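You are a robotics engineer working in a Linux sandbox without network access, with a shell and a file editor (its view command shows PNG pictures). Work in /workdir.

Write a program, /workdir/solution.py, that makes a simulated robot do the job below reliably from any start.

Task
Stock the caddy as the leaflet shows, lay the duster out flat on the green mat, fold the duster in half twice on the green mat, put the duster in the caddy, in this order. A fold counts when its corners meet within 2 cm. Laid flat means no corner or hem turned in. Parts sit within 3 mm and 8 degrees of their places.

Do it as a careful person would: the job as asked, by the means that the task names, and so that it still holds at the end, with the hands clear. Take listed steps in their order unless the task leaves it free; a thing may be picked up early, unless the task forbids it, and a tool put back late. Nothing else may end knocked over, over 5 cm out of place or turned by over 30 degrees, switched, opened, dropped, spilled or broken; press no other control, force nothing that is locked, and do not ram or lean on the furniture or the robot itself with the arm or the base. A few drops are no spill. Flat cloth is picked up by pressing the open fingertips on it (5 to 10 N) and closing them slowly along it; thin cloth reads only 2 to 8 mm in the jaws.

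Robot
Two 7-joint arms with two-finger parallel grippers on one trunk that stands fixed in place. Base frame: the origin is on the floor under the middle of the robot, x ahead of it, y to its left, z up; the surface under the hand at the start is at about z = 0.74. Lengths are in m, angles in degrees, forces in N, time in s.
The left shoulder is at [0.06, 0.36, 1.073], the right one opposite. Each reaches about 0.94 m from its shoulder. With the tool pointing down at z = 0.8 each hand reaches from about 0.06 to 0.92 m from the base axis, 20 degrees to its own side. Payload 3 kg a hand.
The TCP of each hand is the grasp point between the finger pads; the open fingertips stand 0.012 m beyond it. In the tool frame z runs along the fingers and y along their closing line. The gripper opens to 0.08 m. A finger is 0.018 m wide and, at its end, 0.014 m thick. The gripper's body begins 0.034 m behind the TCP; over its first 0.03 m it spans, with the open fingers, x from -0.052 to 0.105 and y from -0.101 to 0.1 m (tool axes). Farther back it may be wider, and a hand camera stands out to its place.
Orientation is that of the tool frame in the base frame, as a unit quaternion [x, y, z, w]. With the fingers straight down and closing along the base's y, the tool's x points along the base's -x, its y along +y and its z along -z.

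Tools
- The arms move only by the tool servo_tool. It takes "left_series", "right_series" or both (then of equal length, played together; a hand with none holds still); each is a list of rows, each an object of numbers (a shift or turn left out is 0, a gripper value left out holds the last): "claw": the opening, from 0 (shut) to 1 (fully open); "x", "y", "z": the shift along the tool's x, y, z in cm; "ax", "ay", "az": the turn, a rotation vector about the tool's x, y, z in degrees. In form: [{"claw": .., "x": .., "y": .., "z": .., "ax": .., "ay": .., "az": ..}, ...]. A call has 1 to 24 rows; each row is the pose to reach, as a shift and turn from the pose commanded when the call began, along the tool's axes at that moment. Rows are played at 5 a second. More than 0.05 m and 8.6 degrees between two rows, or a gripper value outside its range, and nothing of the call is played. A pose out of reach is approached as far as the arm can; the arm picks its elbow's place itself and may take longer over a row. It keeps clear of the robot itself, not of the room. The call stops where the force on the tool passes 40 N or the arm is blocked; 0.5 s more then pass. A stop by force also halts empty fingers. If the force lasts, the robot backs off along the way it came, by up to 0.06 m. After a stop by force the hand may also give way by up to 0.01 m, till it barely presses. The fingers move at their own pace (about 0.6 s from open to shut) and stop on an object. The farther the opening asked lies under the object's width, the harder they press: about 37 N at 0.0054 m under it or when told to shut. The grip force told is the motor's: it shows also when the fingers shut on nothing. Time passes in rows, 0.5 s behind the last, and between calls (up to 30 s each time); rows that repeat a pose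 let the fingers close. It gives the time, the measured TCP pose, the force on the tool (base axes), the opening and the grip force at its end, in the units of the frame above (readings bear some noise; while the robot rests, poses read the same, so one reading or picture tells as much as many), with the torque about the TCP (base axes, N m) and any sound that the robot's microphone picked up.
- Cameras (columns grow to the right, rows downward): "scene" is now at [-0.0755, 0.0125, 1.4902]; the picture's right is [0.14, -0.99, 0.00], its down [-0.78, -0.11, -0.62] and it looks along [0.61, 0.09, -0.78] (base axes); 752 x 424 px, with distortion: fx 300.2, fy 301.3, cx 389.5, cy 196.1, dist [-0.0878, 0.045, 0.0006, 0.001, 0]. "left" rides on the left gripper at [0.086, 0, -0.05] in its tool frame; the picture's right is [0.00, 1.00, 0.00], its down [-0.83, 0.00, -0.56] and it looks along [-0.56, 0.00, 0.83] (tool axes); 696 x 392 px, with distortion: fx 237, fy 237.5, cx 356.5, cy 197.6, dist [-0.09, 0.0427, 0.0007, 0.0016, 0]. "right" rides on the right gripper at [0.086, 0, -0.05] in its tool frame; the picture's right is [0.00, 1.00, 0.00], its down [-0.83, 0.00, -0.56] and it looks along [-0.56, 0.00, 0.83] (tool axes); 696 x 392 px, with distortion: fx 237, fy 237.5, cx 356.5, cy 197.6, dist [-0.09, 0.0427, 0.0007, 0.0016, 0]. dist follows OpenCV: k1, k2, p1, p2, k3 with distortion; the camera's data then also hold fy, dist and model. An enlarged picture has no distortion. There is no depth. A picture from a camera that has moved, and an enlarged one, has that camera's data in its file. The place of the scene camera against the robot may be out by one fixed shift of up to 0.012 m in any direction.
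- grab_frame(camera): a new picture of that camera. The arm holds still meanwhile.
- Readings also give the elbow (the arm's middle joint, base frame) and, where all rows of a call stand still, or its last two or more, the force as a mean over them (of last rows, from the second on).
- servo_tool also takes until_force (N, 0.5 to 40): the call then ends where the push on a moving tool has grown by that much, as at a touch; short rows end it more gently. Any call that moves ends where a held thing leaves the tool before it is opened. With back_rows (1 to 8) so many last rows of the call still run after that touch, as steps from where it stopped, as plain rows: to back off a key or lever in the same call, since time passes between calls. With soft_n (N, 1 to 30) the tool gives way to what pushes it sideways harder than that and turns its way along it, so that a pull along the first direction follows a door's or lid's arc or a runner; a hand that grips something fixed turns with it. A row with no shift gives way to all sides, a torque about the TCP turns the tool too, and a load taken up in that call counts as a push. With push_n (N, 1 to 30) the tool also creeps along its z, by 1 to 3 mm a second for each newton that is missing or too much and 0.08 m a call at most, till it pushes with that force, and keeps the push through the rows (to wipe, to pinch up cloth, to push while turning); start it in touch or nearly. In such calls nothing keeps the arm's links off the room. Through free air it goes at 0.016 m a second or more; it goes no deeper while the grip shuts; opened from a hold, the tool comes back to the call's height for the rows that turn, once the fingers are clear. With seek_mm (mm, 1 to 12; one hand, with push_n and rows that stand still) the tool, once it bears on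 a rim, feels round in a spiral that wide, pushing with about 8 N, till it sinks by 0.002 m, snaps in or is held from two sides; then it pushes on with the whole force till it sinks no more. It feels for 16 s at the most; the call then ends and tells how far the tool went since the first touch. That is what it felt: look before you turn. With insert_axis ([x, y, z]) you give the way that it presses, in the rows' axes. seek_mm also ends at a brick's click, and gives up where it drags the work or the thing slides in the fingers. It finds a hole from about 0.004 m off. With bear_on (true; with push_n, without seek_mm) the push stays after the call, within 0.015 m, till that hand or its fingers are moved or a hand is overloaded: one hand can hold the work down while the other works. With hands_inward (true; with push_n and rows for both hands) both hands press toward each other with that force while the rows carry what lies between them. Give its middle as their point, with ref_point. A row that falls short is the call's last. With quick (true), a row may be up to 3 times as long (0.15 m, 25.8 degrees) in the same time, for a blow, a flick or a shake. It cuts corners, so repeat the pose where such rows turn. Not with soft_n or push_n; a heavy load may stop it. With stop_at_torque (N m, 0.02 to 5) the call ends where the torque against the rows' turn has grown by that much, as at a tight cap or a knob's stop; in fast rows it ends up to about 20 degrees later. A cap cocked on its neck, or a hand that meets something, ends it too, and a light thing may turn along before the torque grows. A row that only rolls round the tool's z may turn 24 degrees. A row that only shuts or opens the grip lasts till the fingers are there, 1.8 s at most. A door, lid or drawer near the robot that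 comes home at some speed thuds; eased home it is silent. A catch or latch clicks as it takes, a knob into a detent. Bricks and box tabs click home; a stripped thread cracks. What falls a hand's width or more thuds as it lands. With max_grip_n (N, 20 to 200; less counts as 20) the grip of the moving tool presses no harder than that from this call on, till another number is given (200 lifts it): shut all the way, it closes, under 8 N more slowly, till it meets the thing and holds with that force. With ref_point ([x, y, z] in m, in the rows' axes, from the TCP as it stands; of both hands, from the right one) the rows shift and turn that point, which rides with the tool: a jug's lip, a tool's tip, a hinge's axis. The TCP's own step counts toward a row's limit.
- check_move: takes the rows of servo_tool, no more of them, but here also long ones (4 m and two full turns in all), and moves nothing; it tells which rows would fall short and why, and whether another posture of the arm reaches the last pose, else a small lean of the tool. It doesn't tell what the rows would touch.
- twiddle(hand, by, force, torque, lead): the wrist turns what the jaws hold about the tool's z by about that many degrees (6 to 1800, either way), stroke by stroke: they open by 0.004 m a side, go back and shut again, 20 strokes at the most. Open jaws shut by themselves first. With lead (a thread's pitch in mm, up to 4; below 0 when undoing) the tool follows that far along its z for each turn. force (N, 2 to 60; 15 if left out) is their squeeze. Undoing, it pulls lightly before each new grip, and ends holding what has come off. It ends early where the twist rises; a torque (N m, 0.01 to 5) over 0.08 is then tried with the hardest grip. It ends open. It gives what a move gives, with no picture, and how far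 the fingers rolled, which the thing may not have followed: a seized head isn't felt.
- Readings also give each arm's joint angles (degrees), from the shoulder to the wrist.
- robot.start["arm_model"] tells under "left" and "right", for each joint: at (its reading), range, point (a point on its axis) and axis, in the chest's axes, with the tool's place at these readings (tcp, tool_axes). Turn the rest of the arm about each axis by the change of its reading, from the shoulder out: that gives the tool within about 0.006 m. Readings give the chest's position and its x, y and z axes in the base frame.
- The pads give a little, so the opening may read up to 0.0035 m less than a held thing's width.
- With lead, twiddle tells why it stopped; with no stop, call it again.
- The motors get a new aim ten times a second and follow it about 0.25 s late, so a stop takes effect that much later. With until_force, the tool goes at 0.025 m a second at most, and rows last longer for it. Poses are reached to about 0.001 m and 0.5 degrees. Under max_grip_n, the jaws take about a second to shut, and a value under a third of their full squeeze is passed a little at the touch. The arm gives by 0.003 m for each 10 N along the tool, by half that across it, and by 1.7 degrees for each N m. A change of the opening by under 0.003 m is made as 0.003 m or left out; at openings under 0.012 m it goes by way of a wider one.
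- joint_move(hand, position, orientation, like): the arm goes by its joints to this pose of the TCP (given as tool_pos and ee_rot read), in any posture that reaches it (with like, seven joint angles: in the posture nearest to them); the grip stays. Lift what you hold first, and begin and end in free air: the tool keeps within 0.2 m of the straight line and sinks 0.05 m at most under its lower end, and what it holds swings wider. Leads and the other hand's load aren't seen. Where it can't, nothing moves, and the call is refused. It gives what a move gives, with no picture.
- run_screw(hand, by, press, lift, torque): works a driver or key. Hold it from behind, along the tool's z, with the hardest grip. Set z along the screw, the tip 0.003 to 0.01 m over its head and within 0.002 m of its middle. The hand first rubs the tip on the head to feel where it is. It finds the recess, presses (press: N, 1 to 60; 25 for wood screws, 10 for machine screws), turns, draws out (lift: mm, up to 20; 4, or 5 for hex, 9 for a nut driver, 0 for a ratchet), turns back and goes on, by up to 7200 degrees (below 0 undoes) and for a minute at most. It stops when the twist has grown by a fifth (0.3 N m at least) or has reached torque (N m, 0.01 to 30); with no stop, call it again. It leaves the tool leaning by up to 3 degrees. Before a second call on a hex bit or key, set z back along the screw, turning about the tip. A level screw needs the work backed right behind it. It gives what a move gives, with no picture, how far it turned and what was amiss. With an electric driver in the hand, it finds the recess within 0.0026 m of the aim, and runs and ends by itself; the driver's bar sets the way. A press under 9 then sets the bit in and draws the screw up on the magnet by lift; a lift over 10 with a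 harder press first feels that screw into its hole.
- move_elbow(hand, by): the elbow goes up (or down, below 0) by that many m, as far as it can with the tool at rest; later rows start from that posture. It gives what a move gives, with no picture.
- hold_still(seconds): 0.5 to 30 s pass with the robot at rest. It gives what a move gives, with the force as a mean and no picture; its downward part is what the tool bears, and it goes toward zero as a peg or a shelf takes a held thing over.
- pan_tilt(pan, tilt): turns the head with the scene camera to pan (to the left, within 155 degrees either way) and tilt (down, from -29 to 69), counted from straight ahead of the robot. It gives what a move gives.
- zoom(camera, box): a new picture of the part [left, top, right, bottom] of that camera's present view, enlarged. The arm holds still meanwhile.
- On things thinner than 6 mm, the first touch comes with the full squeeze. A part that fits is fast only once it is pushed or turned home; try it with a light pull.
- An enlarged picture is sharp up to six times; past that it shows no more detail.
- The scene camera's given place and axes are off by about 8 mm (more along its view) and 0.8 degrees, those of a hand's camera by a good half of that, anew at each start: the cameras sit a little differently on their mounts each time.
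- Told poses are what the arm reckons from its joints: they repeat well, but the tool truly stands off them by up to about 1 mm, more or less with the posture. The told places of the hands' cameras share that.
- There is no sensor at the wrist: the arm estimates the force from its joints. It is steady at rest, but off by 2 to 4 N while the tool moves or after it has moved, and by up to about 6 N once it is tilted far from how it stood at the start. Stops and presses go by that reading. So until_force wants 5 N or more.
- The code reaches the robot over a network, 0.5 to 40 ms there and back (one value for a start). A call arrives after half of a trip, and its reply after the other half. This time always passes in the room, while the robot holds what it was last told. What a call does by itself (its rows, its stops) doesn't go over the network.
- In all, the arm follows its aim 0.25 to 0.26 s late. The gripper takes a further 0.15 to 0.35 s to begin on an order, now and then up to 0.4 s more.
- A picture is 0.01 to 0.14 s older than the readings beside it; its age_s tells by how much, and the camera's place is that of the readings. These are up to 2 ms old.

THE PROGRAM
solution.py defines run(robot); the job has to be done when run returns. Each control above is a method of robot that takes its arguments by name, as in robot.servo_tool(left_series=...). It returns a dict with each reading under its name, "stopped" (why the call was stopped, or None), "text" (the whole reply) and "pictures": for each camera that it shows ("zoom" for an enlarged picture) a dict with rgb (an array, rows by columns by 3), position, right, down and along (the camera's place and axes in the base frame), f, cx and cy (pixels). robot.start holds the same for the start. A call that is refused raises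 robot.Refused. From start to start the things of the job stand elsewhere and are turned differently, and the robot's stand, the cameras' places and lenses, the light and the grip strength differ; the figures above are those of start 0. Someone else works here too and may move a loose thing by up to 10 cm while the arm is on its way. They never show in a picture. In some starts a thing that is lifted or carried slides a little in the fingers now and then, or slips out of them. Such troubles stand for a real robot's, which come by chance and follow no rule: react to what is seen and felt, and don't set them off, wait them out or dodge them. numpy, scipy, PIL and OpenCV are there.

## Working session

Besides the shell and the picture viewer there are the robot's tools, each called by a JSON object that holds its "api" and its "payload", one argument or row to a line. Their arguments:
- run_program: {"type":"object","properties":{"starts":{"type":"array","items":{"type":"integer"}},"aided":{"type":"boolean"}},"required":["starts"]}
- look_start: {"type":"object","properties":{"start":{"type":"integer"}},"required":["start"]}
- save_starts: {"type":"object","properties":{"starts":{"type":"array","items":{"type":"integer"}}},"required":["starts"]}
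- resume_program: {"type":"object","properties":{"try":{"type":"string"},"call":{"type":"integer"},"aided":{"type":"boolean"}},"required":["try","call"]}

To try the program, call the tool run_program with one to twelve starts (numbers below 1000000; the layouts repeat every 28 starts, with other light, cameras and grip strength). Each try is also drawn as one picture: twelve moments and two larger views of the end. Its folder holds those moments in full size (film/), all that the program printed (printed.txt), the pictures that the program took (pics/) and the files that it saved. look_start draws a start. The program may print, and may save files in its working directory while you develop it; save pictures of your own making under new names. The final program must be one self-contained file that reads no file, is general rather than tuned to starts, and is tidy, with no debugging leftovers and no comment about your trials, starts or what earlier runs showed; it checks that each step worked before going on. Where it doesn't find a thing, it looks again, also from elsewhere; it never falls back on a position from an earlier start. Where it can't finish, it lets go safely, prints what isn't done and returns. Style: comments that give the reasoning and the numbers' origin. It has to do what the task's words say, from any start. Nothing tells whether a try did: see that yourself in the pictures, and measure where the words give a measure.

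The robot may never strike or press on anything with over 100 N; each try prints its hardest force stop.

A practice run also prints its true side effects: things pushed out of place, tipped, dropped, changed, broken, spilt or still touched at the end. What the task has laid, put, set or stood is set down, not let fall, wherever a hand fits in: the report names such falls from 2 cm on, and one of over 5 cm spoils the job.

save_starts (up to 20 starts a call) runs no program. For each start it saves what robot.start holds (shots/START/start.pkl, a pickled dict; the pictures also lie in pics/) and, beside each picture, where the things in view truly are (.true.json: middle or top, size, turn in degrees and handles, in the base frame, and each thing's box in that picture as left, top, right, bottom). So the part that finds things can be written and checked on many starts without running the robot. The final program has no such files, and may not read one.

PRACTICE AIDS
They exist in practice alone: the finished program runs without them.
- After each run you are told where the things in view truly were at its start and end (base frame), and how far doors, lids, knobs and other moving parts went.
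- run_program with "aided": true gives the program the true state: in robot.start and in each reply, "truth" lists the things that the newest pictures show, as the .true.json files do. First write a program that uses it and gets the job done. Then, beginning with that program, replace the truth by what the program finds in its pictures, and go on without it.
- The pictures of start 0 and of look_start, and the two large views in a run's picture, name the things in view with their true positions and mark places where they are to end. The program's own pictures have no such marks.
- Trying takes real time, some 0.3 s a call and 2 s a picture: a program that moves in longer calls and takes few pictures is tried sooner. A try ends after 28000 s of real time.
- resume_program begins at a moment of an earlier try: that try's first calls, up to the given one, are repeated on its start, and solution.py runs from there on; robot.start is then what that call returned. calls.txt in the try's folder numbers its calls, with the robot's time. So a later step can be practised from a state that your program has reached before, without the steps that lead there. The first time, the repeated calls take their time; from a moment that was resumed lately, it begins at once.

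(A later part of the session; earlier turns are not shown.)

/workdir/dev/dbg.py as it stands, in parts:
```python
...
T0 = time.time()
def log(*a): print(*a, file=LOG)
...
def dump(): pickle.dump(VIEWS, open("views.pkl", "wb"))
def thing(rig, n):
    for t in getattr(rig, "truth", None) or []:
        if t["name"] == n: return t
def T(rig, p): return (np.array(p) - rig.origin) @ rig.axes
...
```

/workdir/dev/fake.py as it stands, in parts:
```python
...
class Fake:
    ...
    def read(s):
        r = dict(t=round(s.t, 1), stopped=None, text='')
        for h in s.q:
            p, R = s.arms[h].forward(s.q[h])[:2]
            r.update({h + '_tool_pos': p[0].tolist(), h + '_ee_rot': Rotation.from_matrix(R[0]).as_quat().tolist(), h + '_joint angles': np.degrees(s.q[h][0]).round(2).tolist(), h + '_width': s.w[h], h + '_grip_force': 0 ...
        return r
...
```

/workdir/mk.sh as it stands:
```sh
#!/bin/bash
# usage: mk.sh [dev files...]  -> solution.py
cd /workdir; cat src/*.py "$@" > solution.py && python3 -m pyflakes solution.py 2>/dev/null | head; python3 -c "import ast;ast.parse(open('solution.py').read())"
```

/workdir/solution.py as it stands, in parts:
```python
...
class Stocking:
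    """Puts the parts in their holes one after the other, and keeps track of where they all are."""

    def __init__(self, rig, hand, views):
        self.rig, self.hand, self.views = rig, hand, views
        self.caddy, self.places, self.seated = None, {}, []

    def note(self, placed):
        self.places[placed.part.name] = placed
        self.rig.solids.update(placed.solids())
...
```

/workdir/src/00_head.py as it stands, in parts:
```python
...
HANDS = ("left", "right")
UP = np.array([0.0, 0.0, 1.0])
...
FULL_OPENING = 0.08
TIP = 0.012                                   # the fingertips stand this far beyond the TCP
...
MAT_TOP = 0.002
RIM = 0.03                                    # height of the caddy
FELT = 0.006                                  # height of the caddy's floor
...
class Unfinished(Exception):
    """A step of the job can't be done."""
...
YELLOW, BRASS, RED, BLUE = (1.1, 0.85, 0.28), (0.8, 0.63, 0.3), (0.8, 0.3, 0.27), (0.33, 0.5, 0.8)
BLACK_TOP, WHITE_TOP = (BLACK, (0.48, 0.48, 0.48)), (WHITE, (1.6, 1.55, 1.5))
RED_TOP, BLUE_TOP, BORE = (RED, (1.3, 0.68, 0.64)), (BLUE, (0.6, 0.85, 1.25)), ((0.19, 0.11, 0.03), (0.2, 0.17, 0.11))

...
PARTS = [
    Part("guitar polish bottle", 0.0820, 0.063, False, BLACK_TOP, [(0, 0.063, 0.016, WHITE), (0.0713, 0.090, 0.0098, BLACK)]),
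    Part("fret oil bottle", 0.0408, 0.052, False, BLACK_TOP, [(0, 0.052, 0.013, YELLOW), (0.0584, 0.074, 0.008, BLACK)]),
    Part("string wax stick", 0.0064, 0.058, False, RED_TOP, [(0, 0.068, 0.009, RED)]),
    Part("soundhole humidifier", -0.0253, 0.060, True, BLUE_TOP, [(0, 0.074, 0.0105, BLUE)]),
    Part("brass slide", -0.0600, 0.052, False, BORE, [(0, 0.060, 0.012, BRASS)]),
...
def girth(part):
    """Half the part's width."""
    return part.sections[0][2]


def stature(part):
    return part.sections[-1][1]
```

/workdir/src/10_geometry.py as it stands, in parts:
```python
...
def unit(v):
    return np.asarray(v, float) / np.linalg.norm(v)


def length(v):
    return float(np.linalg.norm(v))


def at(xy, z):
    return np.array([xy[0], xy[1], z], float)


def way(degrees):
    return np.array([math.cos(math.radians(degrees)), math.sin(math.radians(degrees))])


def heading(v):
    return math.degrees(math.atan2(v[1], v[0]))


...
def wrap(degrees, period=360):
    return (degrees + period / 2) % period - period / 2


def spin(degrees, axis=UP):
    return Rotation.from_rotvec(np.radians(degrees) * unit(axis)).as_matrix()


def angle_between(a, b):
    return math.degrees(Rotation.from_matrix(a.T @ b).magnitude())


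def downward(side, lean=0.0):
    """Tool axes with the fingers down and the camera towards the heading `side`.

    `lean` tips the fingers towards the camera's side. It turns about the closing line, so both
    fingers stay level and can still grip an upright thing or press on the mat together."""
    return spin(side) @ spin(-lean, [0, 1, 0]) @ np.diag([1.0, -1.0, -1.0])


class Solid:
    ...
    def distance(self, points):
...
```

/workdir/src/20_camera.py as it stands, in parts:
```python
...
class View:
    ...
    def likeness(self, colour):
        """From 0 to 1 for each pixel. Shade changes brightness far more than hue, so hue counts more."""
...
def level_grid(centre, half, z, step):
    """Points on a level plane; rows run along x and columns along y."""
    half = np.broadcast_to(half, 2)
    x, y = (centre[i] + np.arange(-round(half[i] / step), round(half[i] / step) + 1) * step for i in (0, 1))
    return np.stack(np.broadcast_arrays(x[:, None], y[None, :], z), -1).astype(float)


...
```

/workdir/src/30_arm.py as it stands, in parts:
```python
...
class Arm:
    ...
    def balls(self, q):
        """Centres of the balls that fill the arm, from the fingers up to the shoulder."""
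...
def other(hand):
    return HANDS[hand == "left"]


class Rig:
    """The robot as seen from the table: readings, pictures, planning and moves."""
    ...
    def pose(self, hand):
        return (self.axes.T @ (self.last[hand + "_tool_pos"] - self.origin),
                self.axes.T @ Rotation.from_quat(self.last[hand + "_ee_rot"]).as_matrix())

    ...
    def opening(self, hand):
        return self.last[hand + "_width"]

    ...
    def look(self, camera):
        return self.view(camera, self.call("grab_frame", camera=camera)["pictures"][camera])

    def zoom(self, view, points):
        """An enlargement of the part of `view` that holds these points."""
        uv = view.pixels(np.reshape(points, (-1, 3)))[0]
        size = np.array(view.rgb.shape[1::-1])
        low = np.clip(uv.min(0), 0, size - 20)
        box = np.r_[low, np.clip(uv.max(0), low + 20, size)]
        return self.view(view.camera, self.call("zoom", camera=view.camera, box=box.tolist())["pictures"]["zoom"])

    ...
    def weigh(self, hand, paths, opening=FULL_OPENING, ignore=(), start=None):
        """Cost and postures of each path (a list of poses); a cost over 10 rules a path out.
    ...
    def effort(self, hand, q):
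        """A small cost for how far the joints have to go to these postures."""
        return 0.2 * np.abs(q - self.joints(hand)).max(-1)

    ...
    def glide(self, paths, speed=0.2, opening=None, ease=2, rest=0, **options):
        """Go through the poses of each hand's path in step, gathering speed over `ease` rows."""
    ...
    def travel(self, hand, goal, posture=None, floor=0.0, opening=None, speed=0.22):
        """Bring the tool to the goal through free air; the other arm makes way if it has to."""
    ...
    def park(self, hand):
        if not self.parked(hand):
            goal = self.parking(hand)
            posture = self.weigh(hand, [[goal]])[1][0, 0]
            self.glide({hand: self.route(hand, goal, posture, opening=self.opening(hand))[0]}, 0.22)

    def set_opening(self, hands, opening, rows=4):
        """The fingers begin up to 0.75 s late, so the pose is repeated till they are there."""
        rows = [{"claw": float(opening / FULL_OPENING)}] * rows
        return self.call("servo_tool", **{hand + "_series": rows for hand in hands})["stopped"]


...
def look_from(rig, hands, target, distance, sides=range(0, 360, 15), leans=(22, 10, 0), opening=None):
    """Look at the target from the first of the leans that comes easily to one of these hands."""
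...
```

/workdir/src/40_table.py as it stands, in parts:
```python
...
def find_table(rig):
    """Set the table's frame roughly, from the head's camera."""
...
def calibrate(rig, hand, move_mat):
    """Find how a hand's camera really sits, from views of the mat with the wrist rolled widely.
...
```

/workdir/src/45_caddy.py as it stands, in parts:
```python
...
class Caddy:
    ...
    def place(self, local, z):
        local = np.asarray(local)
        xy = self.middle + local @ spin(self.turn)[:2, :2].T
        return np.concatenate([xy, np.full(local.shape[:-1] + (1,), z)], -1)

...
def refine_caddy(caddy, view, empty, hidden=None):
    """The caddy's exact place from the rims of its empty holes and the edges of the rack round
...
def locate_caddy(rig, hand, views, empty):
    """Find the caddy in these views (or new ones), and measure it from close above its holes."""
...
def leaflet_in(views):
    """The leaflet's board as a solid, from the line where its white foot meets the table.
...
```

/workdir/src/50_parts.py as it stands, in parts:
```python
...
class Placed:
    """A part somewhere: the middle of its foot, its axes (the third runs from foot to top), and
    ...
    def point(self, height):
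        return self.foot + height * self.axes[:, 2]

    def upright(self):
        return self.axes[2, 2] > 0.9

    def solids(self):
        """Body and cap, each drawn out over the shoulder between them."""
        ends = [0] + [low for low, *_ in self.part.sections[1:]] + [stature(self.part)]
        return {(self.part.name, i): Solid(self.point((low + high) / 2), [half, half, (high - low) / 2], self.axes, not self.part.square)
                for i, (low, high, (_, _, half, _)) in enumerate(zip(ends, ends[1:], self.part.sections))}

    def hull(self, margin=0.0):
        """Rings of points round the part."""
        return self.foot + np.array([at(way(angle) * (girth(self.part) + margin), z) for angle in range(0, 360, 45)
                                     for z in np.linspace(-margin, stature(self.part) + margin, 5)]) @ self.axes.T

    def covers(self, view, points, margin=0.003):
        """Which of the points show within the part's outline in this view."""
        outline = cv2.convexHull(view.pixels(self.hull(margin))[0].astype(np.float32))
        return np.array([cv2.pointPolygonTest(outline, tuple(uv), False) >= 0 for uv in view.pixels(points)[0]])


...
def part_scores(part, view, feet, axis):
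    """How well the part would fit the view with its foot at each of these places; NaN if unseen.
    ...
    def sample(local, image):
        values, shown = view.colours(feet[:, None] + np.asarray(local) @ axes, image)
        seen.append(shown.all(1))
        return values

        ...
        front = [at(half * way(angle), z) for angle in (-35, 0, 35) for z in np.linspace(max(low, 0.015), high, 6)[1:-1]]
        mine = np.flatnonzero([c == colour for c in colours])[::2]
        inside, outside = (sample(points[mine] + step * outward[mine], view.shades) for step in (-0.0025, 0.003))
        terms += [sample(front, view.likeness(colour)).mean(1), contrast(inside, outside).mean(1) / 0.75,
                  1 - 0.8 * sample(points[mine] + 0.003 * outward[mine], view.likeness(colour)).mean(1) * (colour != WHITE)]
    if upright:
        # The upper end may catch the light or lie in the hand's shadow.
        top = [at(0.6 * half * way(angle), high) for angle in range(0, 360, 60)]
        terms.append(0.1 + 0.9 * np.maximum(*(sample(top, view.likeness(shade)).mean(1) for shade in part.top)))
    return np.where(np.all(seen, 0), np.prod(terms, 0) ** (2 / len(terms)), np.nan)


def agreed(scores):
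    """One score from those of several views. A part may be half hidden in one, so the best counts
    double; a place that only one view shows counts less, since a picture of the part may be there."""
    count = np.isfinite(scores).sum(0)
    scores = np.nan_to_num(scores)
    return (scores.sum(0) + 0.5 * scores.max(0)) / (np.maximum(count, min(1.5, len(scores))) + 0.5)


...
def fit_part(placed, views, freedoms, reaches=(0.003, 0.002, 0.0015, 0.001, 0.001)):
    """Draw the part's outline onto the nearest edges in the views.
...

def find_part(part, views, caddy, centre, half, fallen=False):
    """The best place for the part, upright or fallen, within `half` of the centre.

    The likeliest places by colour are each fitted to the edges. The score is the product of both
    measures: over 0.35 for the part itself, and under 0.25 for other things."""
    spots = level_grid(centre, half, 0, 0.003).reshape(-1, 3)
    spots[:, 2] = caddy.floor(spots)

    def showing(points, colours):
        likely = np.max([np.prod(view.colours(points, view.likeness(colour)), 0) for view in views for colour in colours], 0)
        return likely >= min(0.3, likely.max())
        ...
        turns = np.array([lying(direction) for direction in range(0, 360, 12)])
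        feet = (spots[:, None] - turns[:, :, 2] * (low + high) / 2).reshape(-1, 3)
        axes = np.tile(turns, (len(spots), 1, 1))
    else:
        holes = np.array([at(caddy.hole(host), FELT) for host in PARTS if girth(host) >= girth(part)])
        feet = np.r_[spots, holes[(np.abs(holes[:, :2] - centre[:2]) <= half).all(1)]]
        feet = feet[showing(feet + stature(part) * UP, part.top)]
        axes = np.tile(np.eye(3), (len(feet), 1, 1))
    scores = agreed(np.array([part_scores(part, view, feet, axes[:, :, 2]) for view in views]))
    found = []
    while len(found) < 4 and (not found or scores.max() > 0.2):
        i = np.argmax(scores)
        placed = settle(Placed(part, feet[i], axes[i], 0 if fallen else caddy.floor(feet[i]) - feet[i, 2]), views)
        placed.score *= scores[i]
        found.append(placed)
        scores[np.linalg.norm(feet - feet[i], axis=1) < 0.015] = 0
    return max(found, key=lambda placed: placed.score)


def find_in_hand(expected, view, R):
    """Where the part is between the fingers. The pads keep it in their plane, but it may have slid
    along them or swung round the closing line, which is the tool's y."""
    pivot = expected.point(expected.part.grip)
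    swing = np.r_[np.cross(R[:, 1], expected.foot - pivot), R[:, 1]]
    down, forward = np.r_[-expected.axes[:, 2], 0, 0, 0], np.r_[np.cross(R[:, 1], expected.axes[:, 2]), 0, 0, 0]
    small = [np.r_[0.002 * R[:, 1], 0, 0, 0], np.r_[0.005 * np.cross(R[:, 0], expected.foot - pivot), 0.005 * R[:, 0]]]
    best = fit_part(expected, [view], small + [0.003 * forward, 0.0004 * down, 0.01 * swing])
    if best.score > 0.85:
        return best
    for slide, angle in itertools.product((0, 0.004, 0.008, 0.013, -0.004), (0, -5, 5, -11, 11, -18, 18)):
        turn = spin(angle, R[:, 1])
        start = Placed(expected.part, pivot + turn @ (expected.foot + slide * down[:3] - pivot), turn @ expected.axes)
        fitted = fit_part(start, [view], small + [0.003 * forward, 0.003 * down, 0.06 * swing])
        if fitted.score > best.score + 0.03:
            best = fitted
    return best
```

View /workdir/view/m.png

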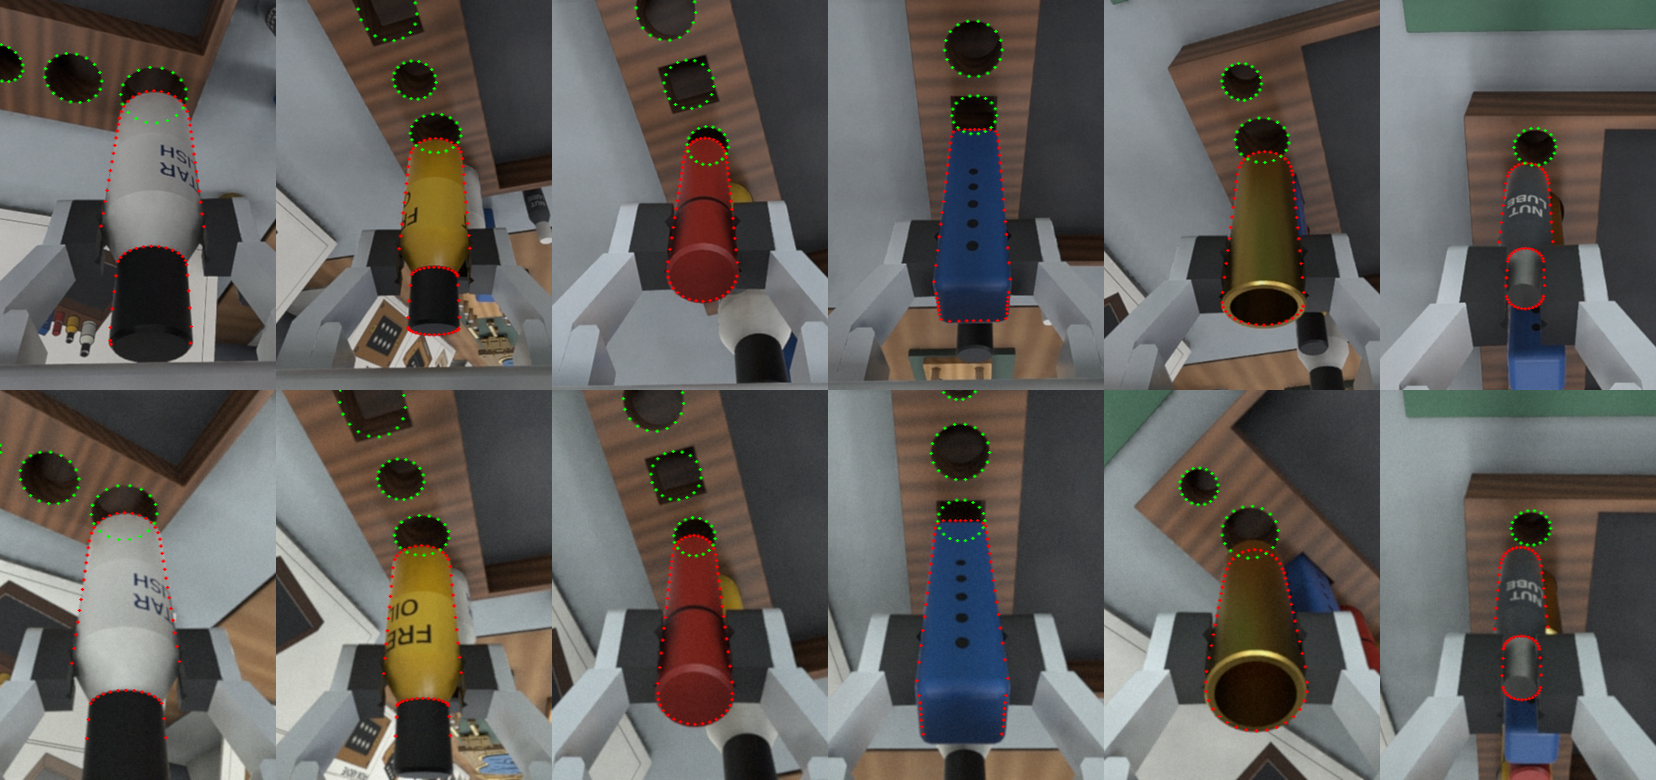

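```bash
cd /workdir && python3 - <<'EOF'
p='src/50_parts.py'; s=open(p).read()
s=s.replace("def find_part(part, views, caddy, centre, half, fallen=False):","def find_part(part, views, caddy, centre, half, others, fallen=False):")
s=s.replace('''    """The best place for the part, upright or fallen, within `half` of the centre.
''','''    """The best place for the part, upright or fallen, within `half` of the centre and off the others.
''')
s=s.replace('''    scores = agreed(np.array([part_scores(part, view, feet, axes[:, :, 2]) for view in views]))
''','''    scores = agreed(np.array([part_scores(part, view, feet, axes[:, :, 2]) for view in views]))
    for solid in (solid for placed in others for solid in placed.solids().values()):
        scores *= solid.distance(feet + axes[:, :, 2] * stature(part) / 2) > girth(part) / 2
''')
a=s.index('def find_in_hand')
s=s[:a]+'''def find_in_hand(expected, view, R, doubt):
    """Where the part is between the fingers, if known to about `doubt`. The pads keep it in their
    plane, but it may have slid along them or swung round the closing line, the tool's y."""
    pivot = expected.point(expected.part.grip)
    swing, rock = (np.r_[np.cross(axis, expected.foot - pivot), axis] for axis in (R[:, 1], R[:, 0]))
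    down, forward = np.r_[-expected.axes[:, 2], 0, 0, 0], np.r_[np.cross(R[:, 1], expected.axes[:, 2]), 0, 0, 0]
    small = [np.r_[doubt * R[:, 1], 0, 0, 0], doubt * forward, 0.005 * rock]
    best = fit_part(expected, [view], small + [0.0003 * down, 0.006 * swing], np.array([3, 2, 1.5, 1, 1]) * min(doubt / 2, 0.001))
    to_beat = best.score + 0.1
    if to_beat < 0.92:
        for slide, angle in itertools.product((0, 0.004, 0.008, 0.013, -0.004), (0, -5, 5, -11, 11, -18, 18)):
            turn = spin(angle, R[:, 1])
            start = Placed(expected.part, pivot + turn @ (expected.foot + slide * down[:3] - pivot), turn @ expected.axes)
            fitted = fit_part(start, [view], small + [0.003 * down, 0.06 * swing])
            if fitted.score > to_beat:
                best, to_beat = fitted, fitted.score
    return best
'''
s=s.replace("np.maximum(*(sample(top, view.likeness(shade)).mean(1) for shade in part.top)))","np.max([sample(top, view.likeness(shade)) for shade in part.top], 0).mean(1))")
s=s.replace('''    def upright(self):''','''    def moved(self, old, new):
        """The part once the tool that holds it has gone from the old pose to the new."""
        turn = new[1] @ old[1].T
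        return Placed(self.part, new[0] + turn @ (self.foot - old[0]), turn @ self.axes)

    def upright(self):''')
open(p,'w').write(s)
p='src/00_head.py'; s=open(p).read()
s=s.replace("RED_TOP, BLUE_TOP, BORE = (RED, (1.3, 0.68, 0.64)), (BLUE, (0.6, 0.85, 1.25)), ((0.19, 0.11, 0.03), (0.2, 0.17, 0.11))",
"RED_TOP, BLUE_TOP = (RED, (1.3, 0.68, 0.64)), (BLUE, (0.6, 0.85, 1.25))\nBORE = (0.19, 0.11, 0.03), (0.2, 0.17, 0.11), (0.6, 0.6, 0.6)")
open(p,'w').write(s)
EOF
cat > src/55_stock.py <<'EOF'


# ------------------------------------------------------------------------ stocking the caddy

class Stocking:
    """Puts the parts in their holes one after the other, and keeps track of where they all are."""

    FIELD = np.array([0.04, 0.37]), np.array([0.24, 0.19])   # middle and half size of the caddy's part of the table
    SURE = 0.3                                               # the least score of find_part that is believed
    CARRY = 0.1                                              # m/s: slow enough for a part that slips to land on its foot

    def __init__(self, rig, hand):
        self.rig, self.hand = rig, hand
        self.caddy, self.places, self.seated, self.views = None, {}, [], []

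    def run(self):
        self.survey()
        for _ in range(30):
            if not self.empty():
                return
            part = self.empty()[0]
            if part.name not in self.places:
                self.search(part)
            placed = self.approach(self.places[part.name])
            if placed is None:
                done = False
            elif not placed.upright():
                done = self.stand_up(placed)
            elif placed.sunk > 0.01 and length(placed.foot[:2] - self.caddy.hole(part)[:2]) < 0.004:
                done = self.check_seat(part)
            else:
                done = self.take(placed) and self.insert(part) and self.check_seat(part)
            if not done:
                self.survey()
        raise Unfinished("the %s won't go into its hole" % self.empty()[0].name)

    # What is where.

    def empty(self):
        return [part for part in PARTS if part not in self.seated]

    def note(self, placed):
        self.places[placed.part.name] = placed
        self.rig.solids.update(placed.solids())

    def forget(self, part):
        self.places.pop(part.name, None)
        for i in range(len(part.sections)):
            self.rig.solids.pop((part.name, i), None)

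    def others(self, part):
        return [placed for placed in self.places.values() if placed.part != part]

    def set_caddy(self, caddy):
        self.caddy = caddy
        self.rig.solids.update(caddy.solids())
        for part in self.seated:
            self.note(Placed(part, at(caddy.hole(part), FELT), spin(caddy.turn), RIM - FELT))

    def look_over(self, middle, half):
        """Wide and enlarged views of a field from three sides, since parts hide each other."""
        wide, enlarged = [], []
        corners = [at(middle + half * [x, y], z) for x in (-1, 1) for y in (-1, 1) for z in (0, 0.09)]
        for side in (-90, 180, 90):
            wide.append(look_from(self.rig, [self.hand], at(middle, 0.02), 0.42, side + np.arange(-30, 31, 15), (0, 10), FULL_OPENING))
            enlarged.append(self.rig.zoom(wide[-1], corners))
        return wide, enlarged

    def best_place(self, part, views, middle, half):
        """Upright if it is plainly seen so; else upright or fallen, whichever fits better."""
        placed = find_part(part, views, self.caddy, middle, half, self.others(part))
        if placed.score < 0.6:
            fallen = find_part(part, views, self.caddy, middle, half, self.others(part), fallen=True)
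            placed = fallen if fallen.score > 1.15 * placed.score else placed
        return placed if placed.score > self.SURE else None

    def survey(self):
        rig = self.rig
        wide, self.views = self.look_over(self.FIELD[0], self.FIELD[1] - 0.03)
        rig.solids["leaflet"] = leaflet_in(wide) or rig.solids["leaflet"]
        self.set_caddy(locate_caddy(rig, self.hand, wide, self.empty()))
        for part in self.empty():
            self.forget(part)
        for part in self.empty():
            placed = self.best_place(part, self.views, *self.FIELD)
            if placed:
                self.note(placed)
        rig.solids.pop("unseen", None)

    def search(self, part):
        """Look for a part that the survey has missed: again, and then wherever it may have rolled."""
        for middle in ([-0.08, 0.4], [0.16, 0.38], [0, 0.02], [0, 0.62], [0.28, 0.05]):
            middle, half = np.array(middle), np.array([0.2, 0.18])
            self.views = self.look_over(middle, half - 0.03)[1]
            placed = self.best_place(part, self.views, middle, half)
            if placed:
                return self.note(placed)
        raise Unfinished("the %s can't be found" % part.name)

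    # Taking a part.

    @staticmethod
    def gape(part, room=0.007):
        return 2 * (girth(part) + room)

    def plan(self, placed):
        """The tool's axes for taking an upright part and for putting it in, with a posture for each."""
        rig, part, best = self.rig, placed.part, None
        own = [(part.name, i) for i in range(len(part.sections))]
        grip, seat = placed.point(part.grip), at(self.caddy.hole(part), FELT + part.grip)
        takes = heading(placed.axes[:, 0]) + np.arange(0, 360, 90 if part.square else 15)
        # The camera goes on the side of the empty holes, from where it sees into the hole.
        puts = self.caddy.turn + np.arange(-180, 1, 90 if part.square else 15)
        for lean in (0, -10, 10, -18, 18):
            take, q_take = rig.weigh(self.hand, [[(grip + rise * UP, downward(side, lean)) for rise in (0.07, 0.015, 0)] for side in takes],
                                     self.gape(part), own + list(self.caddy.solids()))
            put, q_put = rig.weigh(self.hand, [[(seat + rise * UP, downward(side, lean)) for rise in (0.05, 0.015, 0)] for side in puts],
                                   self.gape(part, 0.004), own + list(self.caddy.solids()))
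            cost = take[:, None] + put + 0.2 * np.abs(q_take[:, None, 0, 6] - q_put[:, 0, 6]) + 0.04 * abs(lean)
            cost += 20 * ((take[:, None] > 10) + (put > 10))
            i, j = np.unravel_index(np.argmin(cost), cost.shape)
            if best is None or cost[i, j] < best[0]:
                best = cost[i, j], (downward(takes[i], lean), q_take[i, 0]), (downward(puts[j], lean), q_put[j, 0])
        return best[1:]

    def approach(self, placed):
        """Measure the part from just above it. It may have been moved meanwhile, and so may its
        neighbours; then the hand goes on to where it is now. None if it isn't to be seen there."""
        rig, part = self.rig, placed.part
        for _ in range(4):
            if placed.upright():
                (R, posture), _ = self.grips = self.plan(placed)
                rig.travel(self.hand, (placed.point(stature(part)) - 0.05 * R[:, 2], R), posture, opening=self.gape(part))
                view = rig.look(self.hand)
            else:
                view = look_from(rig, [self.hand], placed.point(stature(part) / 2), 0.2, opening=FULL_OPENING)
            seen = self.best_place(part, [rig.zoom(view, placed.hull(0.02))], placed.point(stature(part) / 2)[:2], np.full(2, 0.03))
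            if seen is None or seen.score < 0.45 or seen.upright() != placed.upright():
                seen = self.best_place(part, [view], placed.foot[:2], np.full(2, 0.12))
            if seen is None:
                return None
            self.note(seen)
            settled = length(seen.foot - placed.foot) < 0.008 and seen.upright() == placed.upright()
            for neighbour in self.empty()[1:]:
                near = find_part(neighbour, [view], self.caddy, seen.foot[:2], np.full(2, 0.07), self.others(neighbour))
                known = self.places.get(neighbour.name)
                if near.score > 0.55 and (known is None or length(near.foot - known.foot) > 0.012):
                    self.note(near)
                    settled = False
            placed = seen
            if settled:
                return placed
        return None

    def holds(self, part):
        """The pads give by up to 3.5 mm, and the thinnest place that is gripped is a cap."""
        return 2 * part.sections[-1][2] - 0.0045 < self.rig.opening(self.hand) < 2 * girth(part) + 0.003

    def grasp(self, placed, pose):
        """Close the fingers on the part at this pose, lift it clear of the caddy and keep hold of it."""
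        rig, hand, part = self.rig, self.hand, placed.part
        above = at(pose[0], max(pose[0][2] + 0.03, placed.hull()[:, 2].max() + TIP + 0.012))
        if rig.glide({hand: [(above, pose[1])]}, 0.15, self.gape(part)) or rig.glide({hand: [pose]}, 0.025, ease=1, until_force=12):
            return self.let_go(part)
        rig.set_opening([hand], 0, 6)
        if not self.holds(part):
            return self.let_go(part)
        self.forget(part)
        p, R = rig.pose(hand)
        # The fingers centre the part between them.
        self.held = Placed(part, placed.foot + R[:, 1] * (R[:, 1] @ (p - placed.foot)), placed.axes).moved((p, R), (np.zeros(3), np.eye(3)))
        rig.loads[hand] = self.held.hull()
        rig.glide({hand: [(p + (max(placed.sunk, 0) + 0.03) * UP, R)]}, self.CARRY)
        return self.holds(part) or self.let_go(part)

    def take(self, placed):
        R = self.grips[0][0]
        if placed.part.square:
            R = spin(wrap(heading(placed.axes[:, 0]) - heading(R[:, 0]), 90)) @ R
        return self.grasp(placed, (placed.point(placed.part.grip), R))

    def let_go(self, part, room=0.004):
        """Open a little, so as not to touch the neighbours, and rise. Always False."""
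        rig, hand = self.rig, self.hand
        rig.set_opening([hand], max(self.gape(part, room), rig.opening(hand)), 5)
        rig.loads[hand] = np.zeros((0, 3))
        p, R = rig.pose(hand)
        rig.glide({hand: [(at(p, max(p[2] + 0.02, 0.14)), R)]}, 0.15)
        return False

    # Putting it in.

    def in_hand(self):
        return self.held.moved((np.zeros(3), np.eye(3)), self.rig.pose(self.hand))

    def tool_for(self, foot):
        """The tool's pose at which the held part stands upright with its foot there."""
        held, (p, R) = self.in_hand(), self.rig.pose(self.hand)
        turn = Rotation.align_vectors([UP], [held.axes[:, 2]])[0].as_matrix()
        if held.part.square:
            turn = spin(wrap(self.caddy.turn - heading(turn @ held.axes[:, 0]), 90)) @ turn
        return foot + turn @ (p - held.foot), turn @ R

    def measure(self, part, doubt):
        """Find the held part and its hole in one picture, so that the camera's errors cancel."""
        rig, hand = self.rig, self.hand
        expected, hole = self.in_hand(), self.caddy.hole(part)
        wide = rig.look(hand)
        view = rig.zoom(wide, np.r_[expected.hull(0.01), hole + 0.04 * level_grid([0, 0], 1, 0, 1).reshape(-1, 3)])
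        opening, view.opening = view.opening, FULL_OPENING   # the part hides the fingers, not they the part
        held = find_in_hand(expected, view, rig.pose(hand)[1], doubt)
        self.held = held.moved(rig.pose(hand), (np.zeros(3), np.eye(3)))
        rig.loads[hand], view.opening = self.held.hull(), opening
        caddy = refine_caddy(self.caddy, view, self.empty(), lambda points: held.covers(view, points))
        if caddy:
            self.set_caddy(caddy)
        return caddy is not None

    def insert(self, part):
        rig, hand = self.rig, self.hand
        for _ in range(3):
            R, posture = self.grips[1]
            rig.travel(hand, (self.caddy.hole(part) + 0.022 * UP - R @ self.held.foot, R), posture, speed=self.CARRY)
            if not self.holds(part):
                return self.let_go(part)
            if self.measure(part, 0.002):
                break
            # The caddy isn't where it stood: find it again, and plan anew for that place.
            self.set_caddy(locate_caddy(rig, hand, [], self.empty()))
            self.grips = self.grips[0], self.replan(part)
        # Errors lie mostly along the camera's line of sight, so later tries are staggered that way.
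        for k, nudge in enumerate((0, 0, 0.0012, -0.0012, 0.0024, -0.0024)):
            rig.glide({hand: [self.tool_for(self.caddy.hole(part) + 0.007 * UP)]}, 0.05)
            if not self.holds(part):
                return self.let_go(part)
            self.measure(part, 0.001)
            foot = self.caddy.hole(part) + nudge * at(unit(rig.pose(hand)[1][:2, 0]), 0)
            rig.glide({hand: [self.tool_for(foot + 0.003 * UP)]}, 0.05, ease=1, rest=1)
            rig.glide({hand: [self.tool_for(at(foot, FELT - 0.003))]}, 0.012, ease=1, until_force=6)
            if not self.holds(part):
                return self.let_go(part)
            depth = RIM - self.in_hand().foot[2]
            if depth > 0.019:
                self.let_go(part)
                return True
            if depth < 0.005:
                # It stands on the rim, which tells how high its foot is in the hand.
                self.held.foot += rig.pose(hand)[1].T @ (0.7 * depth * UP)
            p, R = rig.pose(hand)
            rig.glide({hand: [(p + (depth + 0.004) * UP, R)]}, 0.05)
        self.put_down(part)
        return False

    def replan(self, part):
        """The tool's axes and posture for putting the held part into its hole, at the lean it has."""
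        lean = math.degrees(math.asin(self.held.axes[0, 2]))
        turns = [downward(side, lean) for side in self.caddy.turn + np.arange(-180, 1, 90 if part.square else 15)]
        seat = at(self.caddy.hole(part), FELT + part.grip)
        cost, q = self.rig.weigh(self.hand, [[(seat + rise * UP, R) for rise in (0.05, 0)] for R in turns], self.gape(part, 0.004),
                                 list(self.caddy.solids()))
        return turns[np.argmin(cost)], q[np.argmin(cost), 0]

    def check_seat(self, part):
        """See that the part stands in its hole, all the way down."""
        rig = self.rig
        expected = Placed(part, at(self.caddy.hole(part), FELT), spin(self.caddy.turn), RIM - FELT)
        view = rig.zoom(rig.look(self.hand), expected.hull(0.01))
        fitted = fit_part(expected, [view], np.diag([0.002, 0.002, 0.002, 0, 0, 0])[:3])
        if fitted.score < 0.5 or length(fitted.foot - expected.foot) > 0.005:
            return False
        self.seated.append(part)
        self.set_caddy(self.caddy)
        return True

    # A part that has fallen over or is held badly is stood on the mat, and taken anew from there.

    def put_down(self, part):
        rig, hand = self.rig, self.hand
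        foot = np.array([-0.05, 0.08, MAT_TOP])
        p, R = self.tool_for(foot)
        rig.travel(hand, (p + 0.03 * UP, R), speed=self.CARRY)
        self.set_on_foot(part, foot)

    def set_on_foot(self, part, foot):
        """Lower the held part till it touches, open, and draw the fingers back along themselves."""
        rig, hand = self.rig, self.hand
        if not self.holds(part):
            return self.let_go(part)
        rig.glide({hand: [self.tool_for(foot + 0.012 * UP)]}, 0.05)
        rig.glide({hand: [self.tool_for(foot - 0.008 * UP)]}, 0.012, ease=1, until_force=5)
        self.note(Placed(part, at(self.in_hand().foot, foot[2]), spin(heading(rig.pose(hand)[1][:, 1]))))
        rig.set_opening([hand], self.gape(part, 0.015), 5)
        rig.loads[hand] = np.zeros((0, 3))
        p, R = rig.pose(hand)
        back = p - 0.05 * R[:, 2]
        rig.glide({hand: [(back, R), (at(back, 0.18), R), (at(back, 0.2), downward(heading(R[:, 1]) + 90))]}, 0.15)
        return True

    def stand_up(self, placed):
        """Take a fallen part from above with the camera at its top end, and tip the hand up by a
        quarter turn, till it points nearly level and the part is upright."""
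        rig, hand, part = self.rig, self.hand, placed.part
        own = [(part.name, i) for i in range(len(part.sections))]
        side, floor = heading(placed.axes[:, 2]), placed.foot[2] - girth(part)
        options = [(height, lean) for height in (0.8, 0.65, 0.95) for lean in (-15, -22, -8)]
        poses = []
        for height, lean in options:
            p, R = placed.point(height * part.sections[0][1]), downward(side, lean)
            poses.append((at(p, max(p[2], floor + 0.0165)), R))
        cost, q = rig.weigh(hand, [[(p + 0.06 * UP, R), (p, R)] for p, R in poses], self.gape(part, 0.005), own)
        best = np.argmin(cost + 0.2 * np.arange(len(cost)))
        (height, lean), pose = options[best], poses[best]
        rig.travel(hand, (pose[0] + 0.06 * UP, pose[1]), q[best, 0], opening=self.gape(part))
        if not self.grasp(placed, pose):
            return False
        spots = list(itertools.product((-0.09, 0, 0.09), (0.08, -0.02), range(0, 360, 20)))
        paths = [[(np.array([x, y, 0.13]), downward(side, lean + turn)) for turn in (0, 30, 60, 90)]
                 + [(np.array([x, y, MAT_TOP + height * part.sections[0][1]]), downward(side, lean + 90))] for x, y, side in spots]
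        cost, q = rig.weigh(hand, paths, self.gape(part, 0.015))
        arm = rig.arms[hand]
        cost += 300 * np.maximum(0, 0.015 - (arm.balls(q[:, -1])[:, 8:, 2] - arm.RADII[8:]).min(1))
        best = np.argmin(cost + rig.effort(hand, q[:, 0]))
        rig.travel(hand, paths[best][0], q[best, 0], speed=self.CARRY)
        if self.holds(part):
            rig.glide({hand: paths[best][1:-1]}, self.CARRY)
        return self.set_on_foot(part, at(spots[best], MAT_TOP))
EOF
cat > dev/s4.py <<'EOF'
TRUTH = {}
NAMES = [p.name for p in PARTS]
_c2 = Rig.call
def call2(self, name, **k):
    r = _c2(self, name, **k)
    for t in r.get("truth") or []:
        if t["name"] in NAMES + ["duster"]: TRUTH[t["name"]] = t
        if t["name"] == "caddy" and "top" in t: TRUTH["caddy"] = t
    return r
Rig.call = call2
def tinfo(rig, placed):
    t = TRUTH.get(placed.part.name)
    return "" if t is None else "err %s tilt %s" % (((placed.point(stature(placed.part) / 2) - T(rig, t["centre"])) * 1000).round(1), t.get("tilt"))
def show(r, rig): return "%s score %.2f up %s %s" % ((r.foot * 1000).round(), r.score, r.upright(), tinfo(rig, r)) if isinstance(r, Placed) else r
def traced(name):
    f = getattr(Stocking, name)
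    def g(self, *a, **k):
        rig = self.rig; who = getattr(a[0], "part", a[0]).name if a and name != "look_over" else ""
        if name != "best_place": rig.tag = name + " " + who
        r = f(self, *a, **k); extra = ""
        if name == "measure":
            h = self.in_hand(); p = rig.pose(self.hand)[0]; t = TRUTH.get(who); c = TRUTH.get("caddy")
            extra = "foot-hole %s tilt %.1f grip %.1f %s" % (((h.foot - self.caddy.hole(h.part)) * 1000).round(1), np.degrees(np.arccos(min(1, h.axes[2, 2]))), 1000 * (p[2] - h.foot[2] - h.part.grip), tinfo(rig, h))
        log("%6.1f" % rig.last["t"], name, who, "->", show(r, rig), extra); return r
    setattr(Stocking, name, g)
for n in "survey search best_place approach grasp measure insert check_seat stand_up put_down".split(): traced(n)
_fih = find_in_hand
def find_in_hand(e, v, R, d):
    r = _fih(e, v, R, d); log("        in hand score %.2f moved" % r.score, ((r.foot - e.foot) * 1000).round(1), "turned %.1f" % angle_between(r.axes, e.axes)); return r
def prepare(rig, robot):
    for t in robot.start.get("truth") or []:
        if t["name"] in NAMES: TRUTH[t["name"]] = t
    find_table(rig)
    hand = min(HANDS, key=lambda h: length(rig.arms[h].shoulder[:2] - [0.05, 0.33]))
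    rig.park(other(hand))
    calibrate(rig, hand, True); log("fine", rig.origin, heading(rig.axes[:, 0]), rig.mounts[hand], thing(rig, "green mat"))
    return hand
def run(robot):
    rig = Rig(robot)
    try:
        s = Stocking(rig, prepare(rig, robot)); s.run()
    except Unfinished as e: log("UNFINISHED", e); print(e)
    finally:
        dump(); log("real %.0f" % (time.time() - T0))
EOF
sed -i 's/"|", r\["text"\]\[:200\].replace("\\n", " "))/"")/; s/"stopped:", r.get("stopped"), "")/"stopped:", str(r.get("stopped"))[:75], "" if r.get("stopped") else r["text"][:200])/' dev/dbg.py; grep -n "stopped:" dev/dbg.py
./mk.sh dev/dbg.py dev/s4.py
```

```text
14:        log("   call", self.n, name, "stopped:", str(r.get("stopped"))[:75], "" if r.get("stopped") else r["text"][:200])
```

{"api": "run_program", "payload": {
  "starts": [4,14,19,23],
  "aided": true
}}

```text
start 4: the program ran to its end; ended at 836 s after 518 calls; force stops 0; side effects: none; picture: runs/024_start4/film.png
truly, at the start (base frame, m): graphite tube middle [0.631, 0.032, 0.767], turned -47.0 degrees; brass slide middle [0.606, -0.001, 0.77], turned -146.0 degrees; fret oil bottle middle [0.832, -0.066, 0.777], turned 44.0 degrees; string wax stick middle [0.717, 0.066, 0.774], turned -88.0 degrees; guitar polish bottle middle [0.793, 0.003, 0.785], turned 98.0 degrees; soundhole humidifier middle [0.817, -0.27, 0.777], turned 14.0 degrees; duster middle [0.606, -0.615, 0.755], its own corners [[0.597, -0.523, 0.741], [0.53, -0.555, 0.751], [0.644, -0.711, 0.741], [0.686, -0.566, 0.743]], 35% lying open; green mat top [0.462, -0.368, 0.742], turned 45.0 degrees; caddy top [0.668, -0.141, 0.746], turned 45.0 degrees; caddy middle [0.686, -0.158, 0.755], turned -135.0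 degrees; pickup cover middle [0.909, 0.107, 0.751], turned -135.0 degrees; burnt valve middle [0.327, -0.712, 0.829], turned -135.0 degrees; thumb nut middle [0.301, -0.739, 0.886], turned -135.0 degrees; retainer bar middle [0.3, -0.739, 0.874], turned -135.0 degrees; pole piece middle [0.984, -0.002, 0.76], turned -135.0 degrees; pole piece middle [1.007, 0.021, 0.76], turned -135.0 degrees
truly, at the end (base frame, m): graphite tube middle [0.692, -0.293, 0.773], turned -78.0 degrees; brass slide middle [0.716, -0.27, 0.776], turned -162.0 degrees; fret oil bottle middle [0.785, -0.2, 0.783], turned 29.0 degrees; string wax stick middle [0.762, -0.224, 0.78], turned -103.0 degrees; guitar polish bottle middle [0.815, -0.17, 0.791], turned 83.0 degrees; soundhole humidifier middle [0.739, -0.246, 0.783], turned -45.0 degrees; duster middle [0.606, -0.615, 0.755], its own corners [[0.597, -0.523, 0.741], [0.53, -0.555, 0.751], [0.644, -0.711, 0.741], [0.686, -0.566, 0.743]], 35% lying open; green mat top [0.462, -0.368, 0.742], turned 45.0 degrees; caddy top [0.668, -0.141, 0.746], turned 45.0 degrees; caddy middle [0.686, -0.158, 0.755], turned -135.0 degrees; leaflet middle [0.922, -0.416, 0.873], turned -136.0 degrees; pole piece middle [0.984, -0.002, 0.76], turned -135.0 degrees; pole piece middle [1.019, -0.037, 0.76], turned -135.0 degrees

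start 14: the program ran to its end; ended at 559 s after 346 calls; force stops 0; side effects: none; picture: runs/024_start14/film.png
truly, at the start (base frame, m): graphite tube middle [0.66, 0.592, 0.767], turned -173.0 degrees; brass slide middle [0.458, 0.623, 0.77], turned -165.0 degrees; fret oil bottle middle [0.521, 0.616, 0.777], turned 9.0 degrees; string wax stick middle [0.66, 0.635, 0.774], turned -116.0 degrees; guitar polish bottle middle [0.664, 0.446, 0.785], turned -166.0 degrees; soundhole humidifier middle [0.707, 0.603, 0.777], turned 29.0 degrees; duster middle [0.775, 0.093, 0.754], its own corners [[0.725, 0.155, 0.741], [0.673, 0.104, 0.752], [0.881, 0.059, 0.741], [0.804, 0.184, 0.742]], 36% lying open; green mat top [0.487, 0.167, 0.742], turned 90.0 degrees; caddy top [0.472, 0.473, 0.746], turned 90.0 degrees; thumb nut middle [0.635, -0.21, 0.886], turned -90.0 degrees; burnt valve middle [0.635, -0.172, 0.829], turned -90.0 degrees; retainer bar middle [0.635, -0.21, 0.874], turned -90.0 degrees; burnt valve middle [0.635, -0.248, 0.829], turned -90.0 degrees; pickup cover middle [0.467, 0.818, 0.751], turned -90.0 degrees; amplifier chassis middle [0.67, -0.21, 0.815], turned -90.0 degrees
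truly, at the end (base frame, m): brass slide middle [0.437, 0.241, 0.772], turned 166.0 degrees; fret oil bottle middle [0.597, 0.514, 0.783], turned 130.0 degrees; string wax stick middle [0.597, 0.481, 0.78], turned -116.0 degrees; guitar polish bottle middle [0.598, 0.555, 0.791], turned -149.0 degrees; soundhole humidifier middle [0.597, 0.449, 0.783], turned 90.0 degrees; duster middle [0.774, 0.098, 0.75], its own corners [[0.72, 0.172, 0.742], [0.678, 0.105, 0.768], [0.88, 0.041, 0.741], [0.825, 0.194, 0.742]], 38% lying open; green mat top [0.487, 0.167, 0.742], turned 90.0 degrees; caddy top [0.472, 0.473, 0.746], turned 90.0 degrees; leaflet middle [0.841, 0.46, 0.873], turned -90.0 degrees; caddy middle [0.497, 0.473, 0.755], turned -90.0 degrees
the brass slide can't be found

start 19: the program ran to its end; ended at 220 s after 148 calls; force stops 0; side effects: none; picture: runs/024_start19/film.png
truly, at the start (base frame, m): graphite tube middle [0.336, 0.491, 0.767], turned 106.0 degrees; brass slide middle [0.295, 0.487, 0.77], turned -102.0 degrees; fret oil bottle middle [0.402, 0.472, 0.777], turned -80.0 degrees; string wax stick middle [0.291, 0.407, 0.774], turned 44.0 degrees; guitar polish bottle middle [0.559, 0.482, 0.785], turned -117.0 degrees; soundhole humidifier middle [0.456, 0.477, 0.777], turned -139.0 degrees; duster middle [0.705, -0.035, 0.756], its own corners [[0.654, 0.038, 0.741], [0.603, -0.033, 0.747], [0.806, -0.081, 0.741], [0.785, 0.028, 0.742]], 30% lying open; green mat top [0.437, 0.017, 0.742], turned 90.0 degrees; caddy top [0.422, 0.323, 0.746], turned 90.0 degrees; caddy middle [0.447, 0.323, 0.755], turned -90.0 degrees; thumb nut middle [0.585, -0.36, 0.886], turned -90.0 degrees; burnt valve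 middle [0.585, -0.322, 0.829], turned -90.0 degrees; retainer bar middle [0.585, -0.36, 0.874], turned -90.0 degrees; leaflet middle [0.737, 0.294, 0.873], turned -85.0 degrees; pickup cover middle [0.417, 0.668, 0.751], turned -90.0 degrees; pole piece middle [0.547, 0.644, 0.76], turned -90.0 degrees
truly, at the end (base frame, m): graphite tube middle [0.547, 0.233, 0.773], turned 170.0 degrees; brass slide middle [0.546, 0.264, 0.776], turned -86.0 degrees; fret oil bottle middle [0.547, 0.363, 0.783], turned 40.0 degrees; string wax stick middle [0.547, 0.33, 0.78], turned 104.0 degrees; guitar polish bottle middle [0.547, 0.405, 0.791], turned -132.0 degrees; soundhole humidifier middle [0.547, 0.299, 0.783], turned 1.0 degrees; duster middle [0.705, -0.035, 0.756], its own corners [[0.654, 0.038, 0.741], [0.603, -0.033, 0.747], [0.806, -0.081, 0.741], [0.785, 0.028, 0.742]], 30% lying open; green mat top [0.437, 0.017, 0.742], turned 90.0 degrees; caddy top [0.422, 0.323, 0.746], turned 90.0 degrees; caddy middle [0.447, 0.323, 0.755], turned -90.0 degrees; leaflet middle [0.737, 0.294, 0.873], turned -85.0 degrees; pole piece middle [0.597, 0.644, 0.76], turned -90.0 degrees; scrap tray middle [0.487, -0.635, 0.756], turned -90.0 degrees; small pickup ring middle [0.487, -0.85, 0.757], turned 0.0 degrees

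start 23: the program ran to its end; ended at 205 s after 144 calls; force stops 0; side effects: none; picture: runs/024_start23/film.png
truly, at the start (base frame, m): graphite tube middle [0.289, 0.598, 0.767], turned -177.0 degrees; brass slide middle [0.329, 0.693, 0.77], turned 158.0 degrees; fret oil bottle middle [0.489, 0.727, 0.777], turned 28.0 degrees; string wax stick middle [0.622, 0.563, 0.774], turned -96.0 degrees; guitar polish bottle middle [0.629, 0.677, 0.785], turned -176.0 degrees; soundhole humidifier middle [0.606, 0.618, 0.777], turned -70.0 degrees; duster middle [0.696, 0.164, 0.755], its own corners [[0.643, 0.24, 0.741], [0.604, 0.177, 0.747], [0.795, 0.106, 0.741], [0.738, 0.237, 0.742]], 29% lying open; green mat top [0.437, 0.217, 0.742], turned 90.0 degrees; caddy top [0.422, 0.523, 0.746], turned 90.0 degrees; thumb nut middle [0.585, -0.16, 0.886], turned -90.0 degrees; retainer bar middle [0.585, -0.16, 0.874], turned -90.0 degrees; burnt valve middle [0.585, -0.122, 0.829], turned -90.0 degrees; burnt valve middle [0.585, -0.198, 0.829], turned -90.0 degrees; amplifier chassis middle [0.62, -0.16, 0.815], turned -90.0 degrees; pickup cover middle [0.417, 0.868, 0.751], turned -90.0 degrees
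truly, at the end (base frame, m): graphite tube middle [0.546, 0.432, 0.773], turned 168.0 degrees; brass slide middle [0.546, 0.464, 0.776], turned 144.0 degrees; fret oil bottle middle [0.547, 0.564, 0.783], turned 28.0 degrees; string wax stick middle [0.546, 0.53, 0.78], turned -7.0 degrees; guitar polish bottle middle [0.547, 0.605, 0.791], turned -176.0 degrees; soundhole humidifier middle [0.547, 0.499, 0.783], turned 0.0 degrees; duster middle [0.696, 0.164, 0.755], its own corners [[0.643, 0.24, 0.741], [0.604, 0.177, 0.747], [0.795, 0.106, 0.741], [0.738, 0.237, 0.742]], 29% lying open; green mat top [0.437, 0.217, 0.742], turned 90.0 degrees; caddy top [0.422, 0.523, 0.746], turned 90.0 degrees; caddy middle [0.447, 0.523, 0.755], turned -90.0 degrees; leaflet middle [0.784, 0.498, 0.873], turned -90.0 degrees; small pickup ring middle [0.487, -0.65, 0.757], turned 0.0 degrees
```

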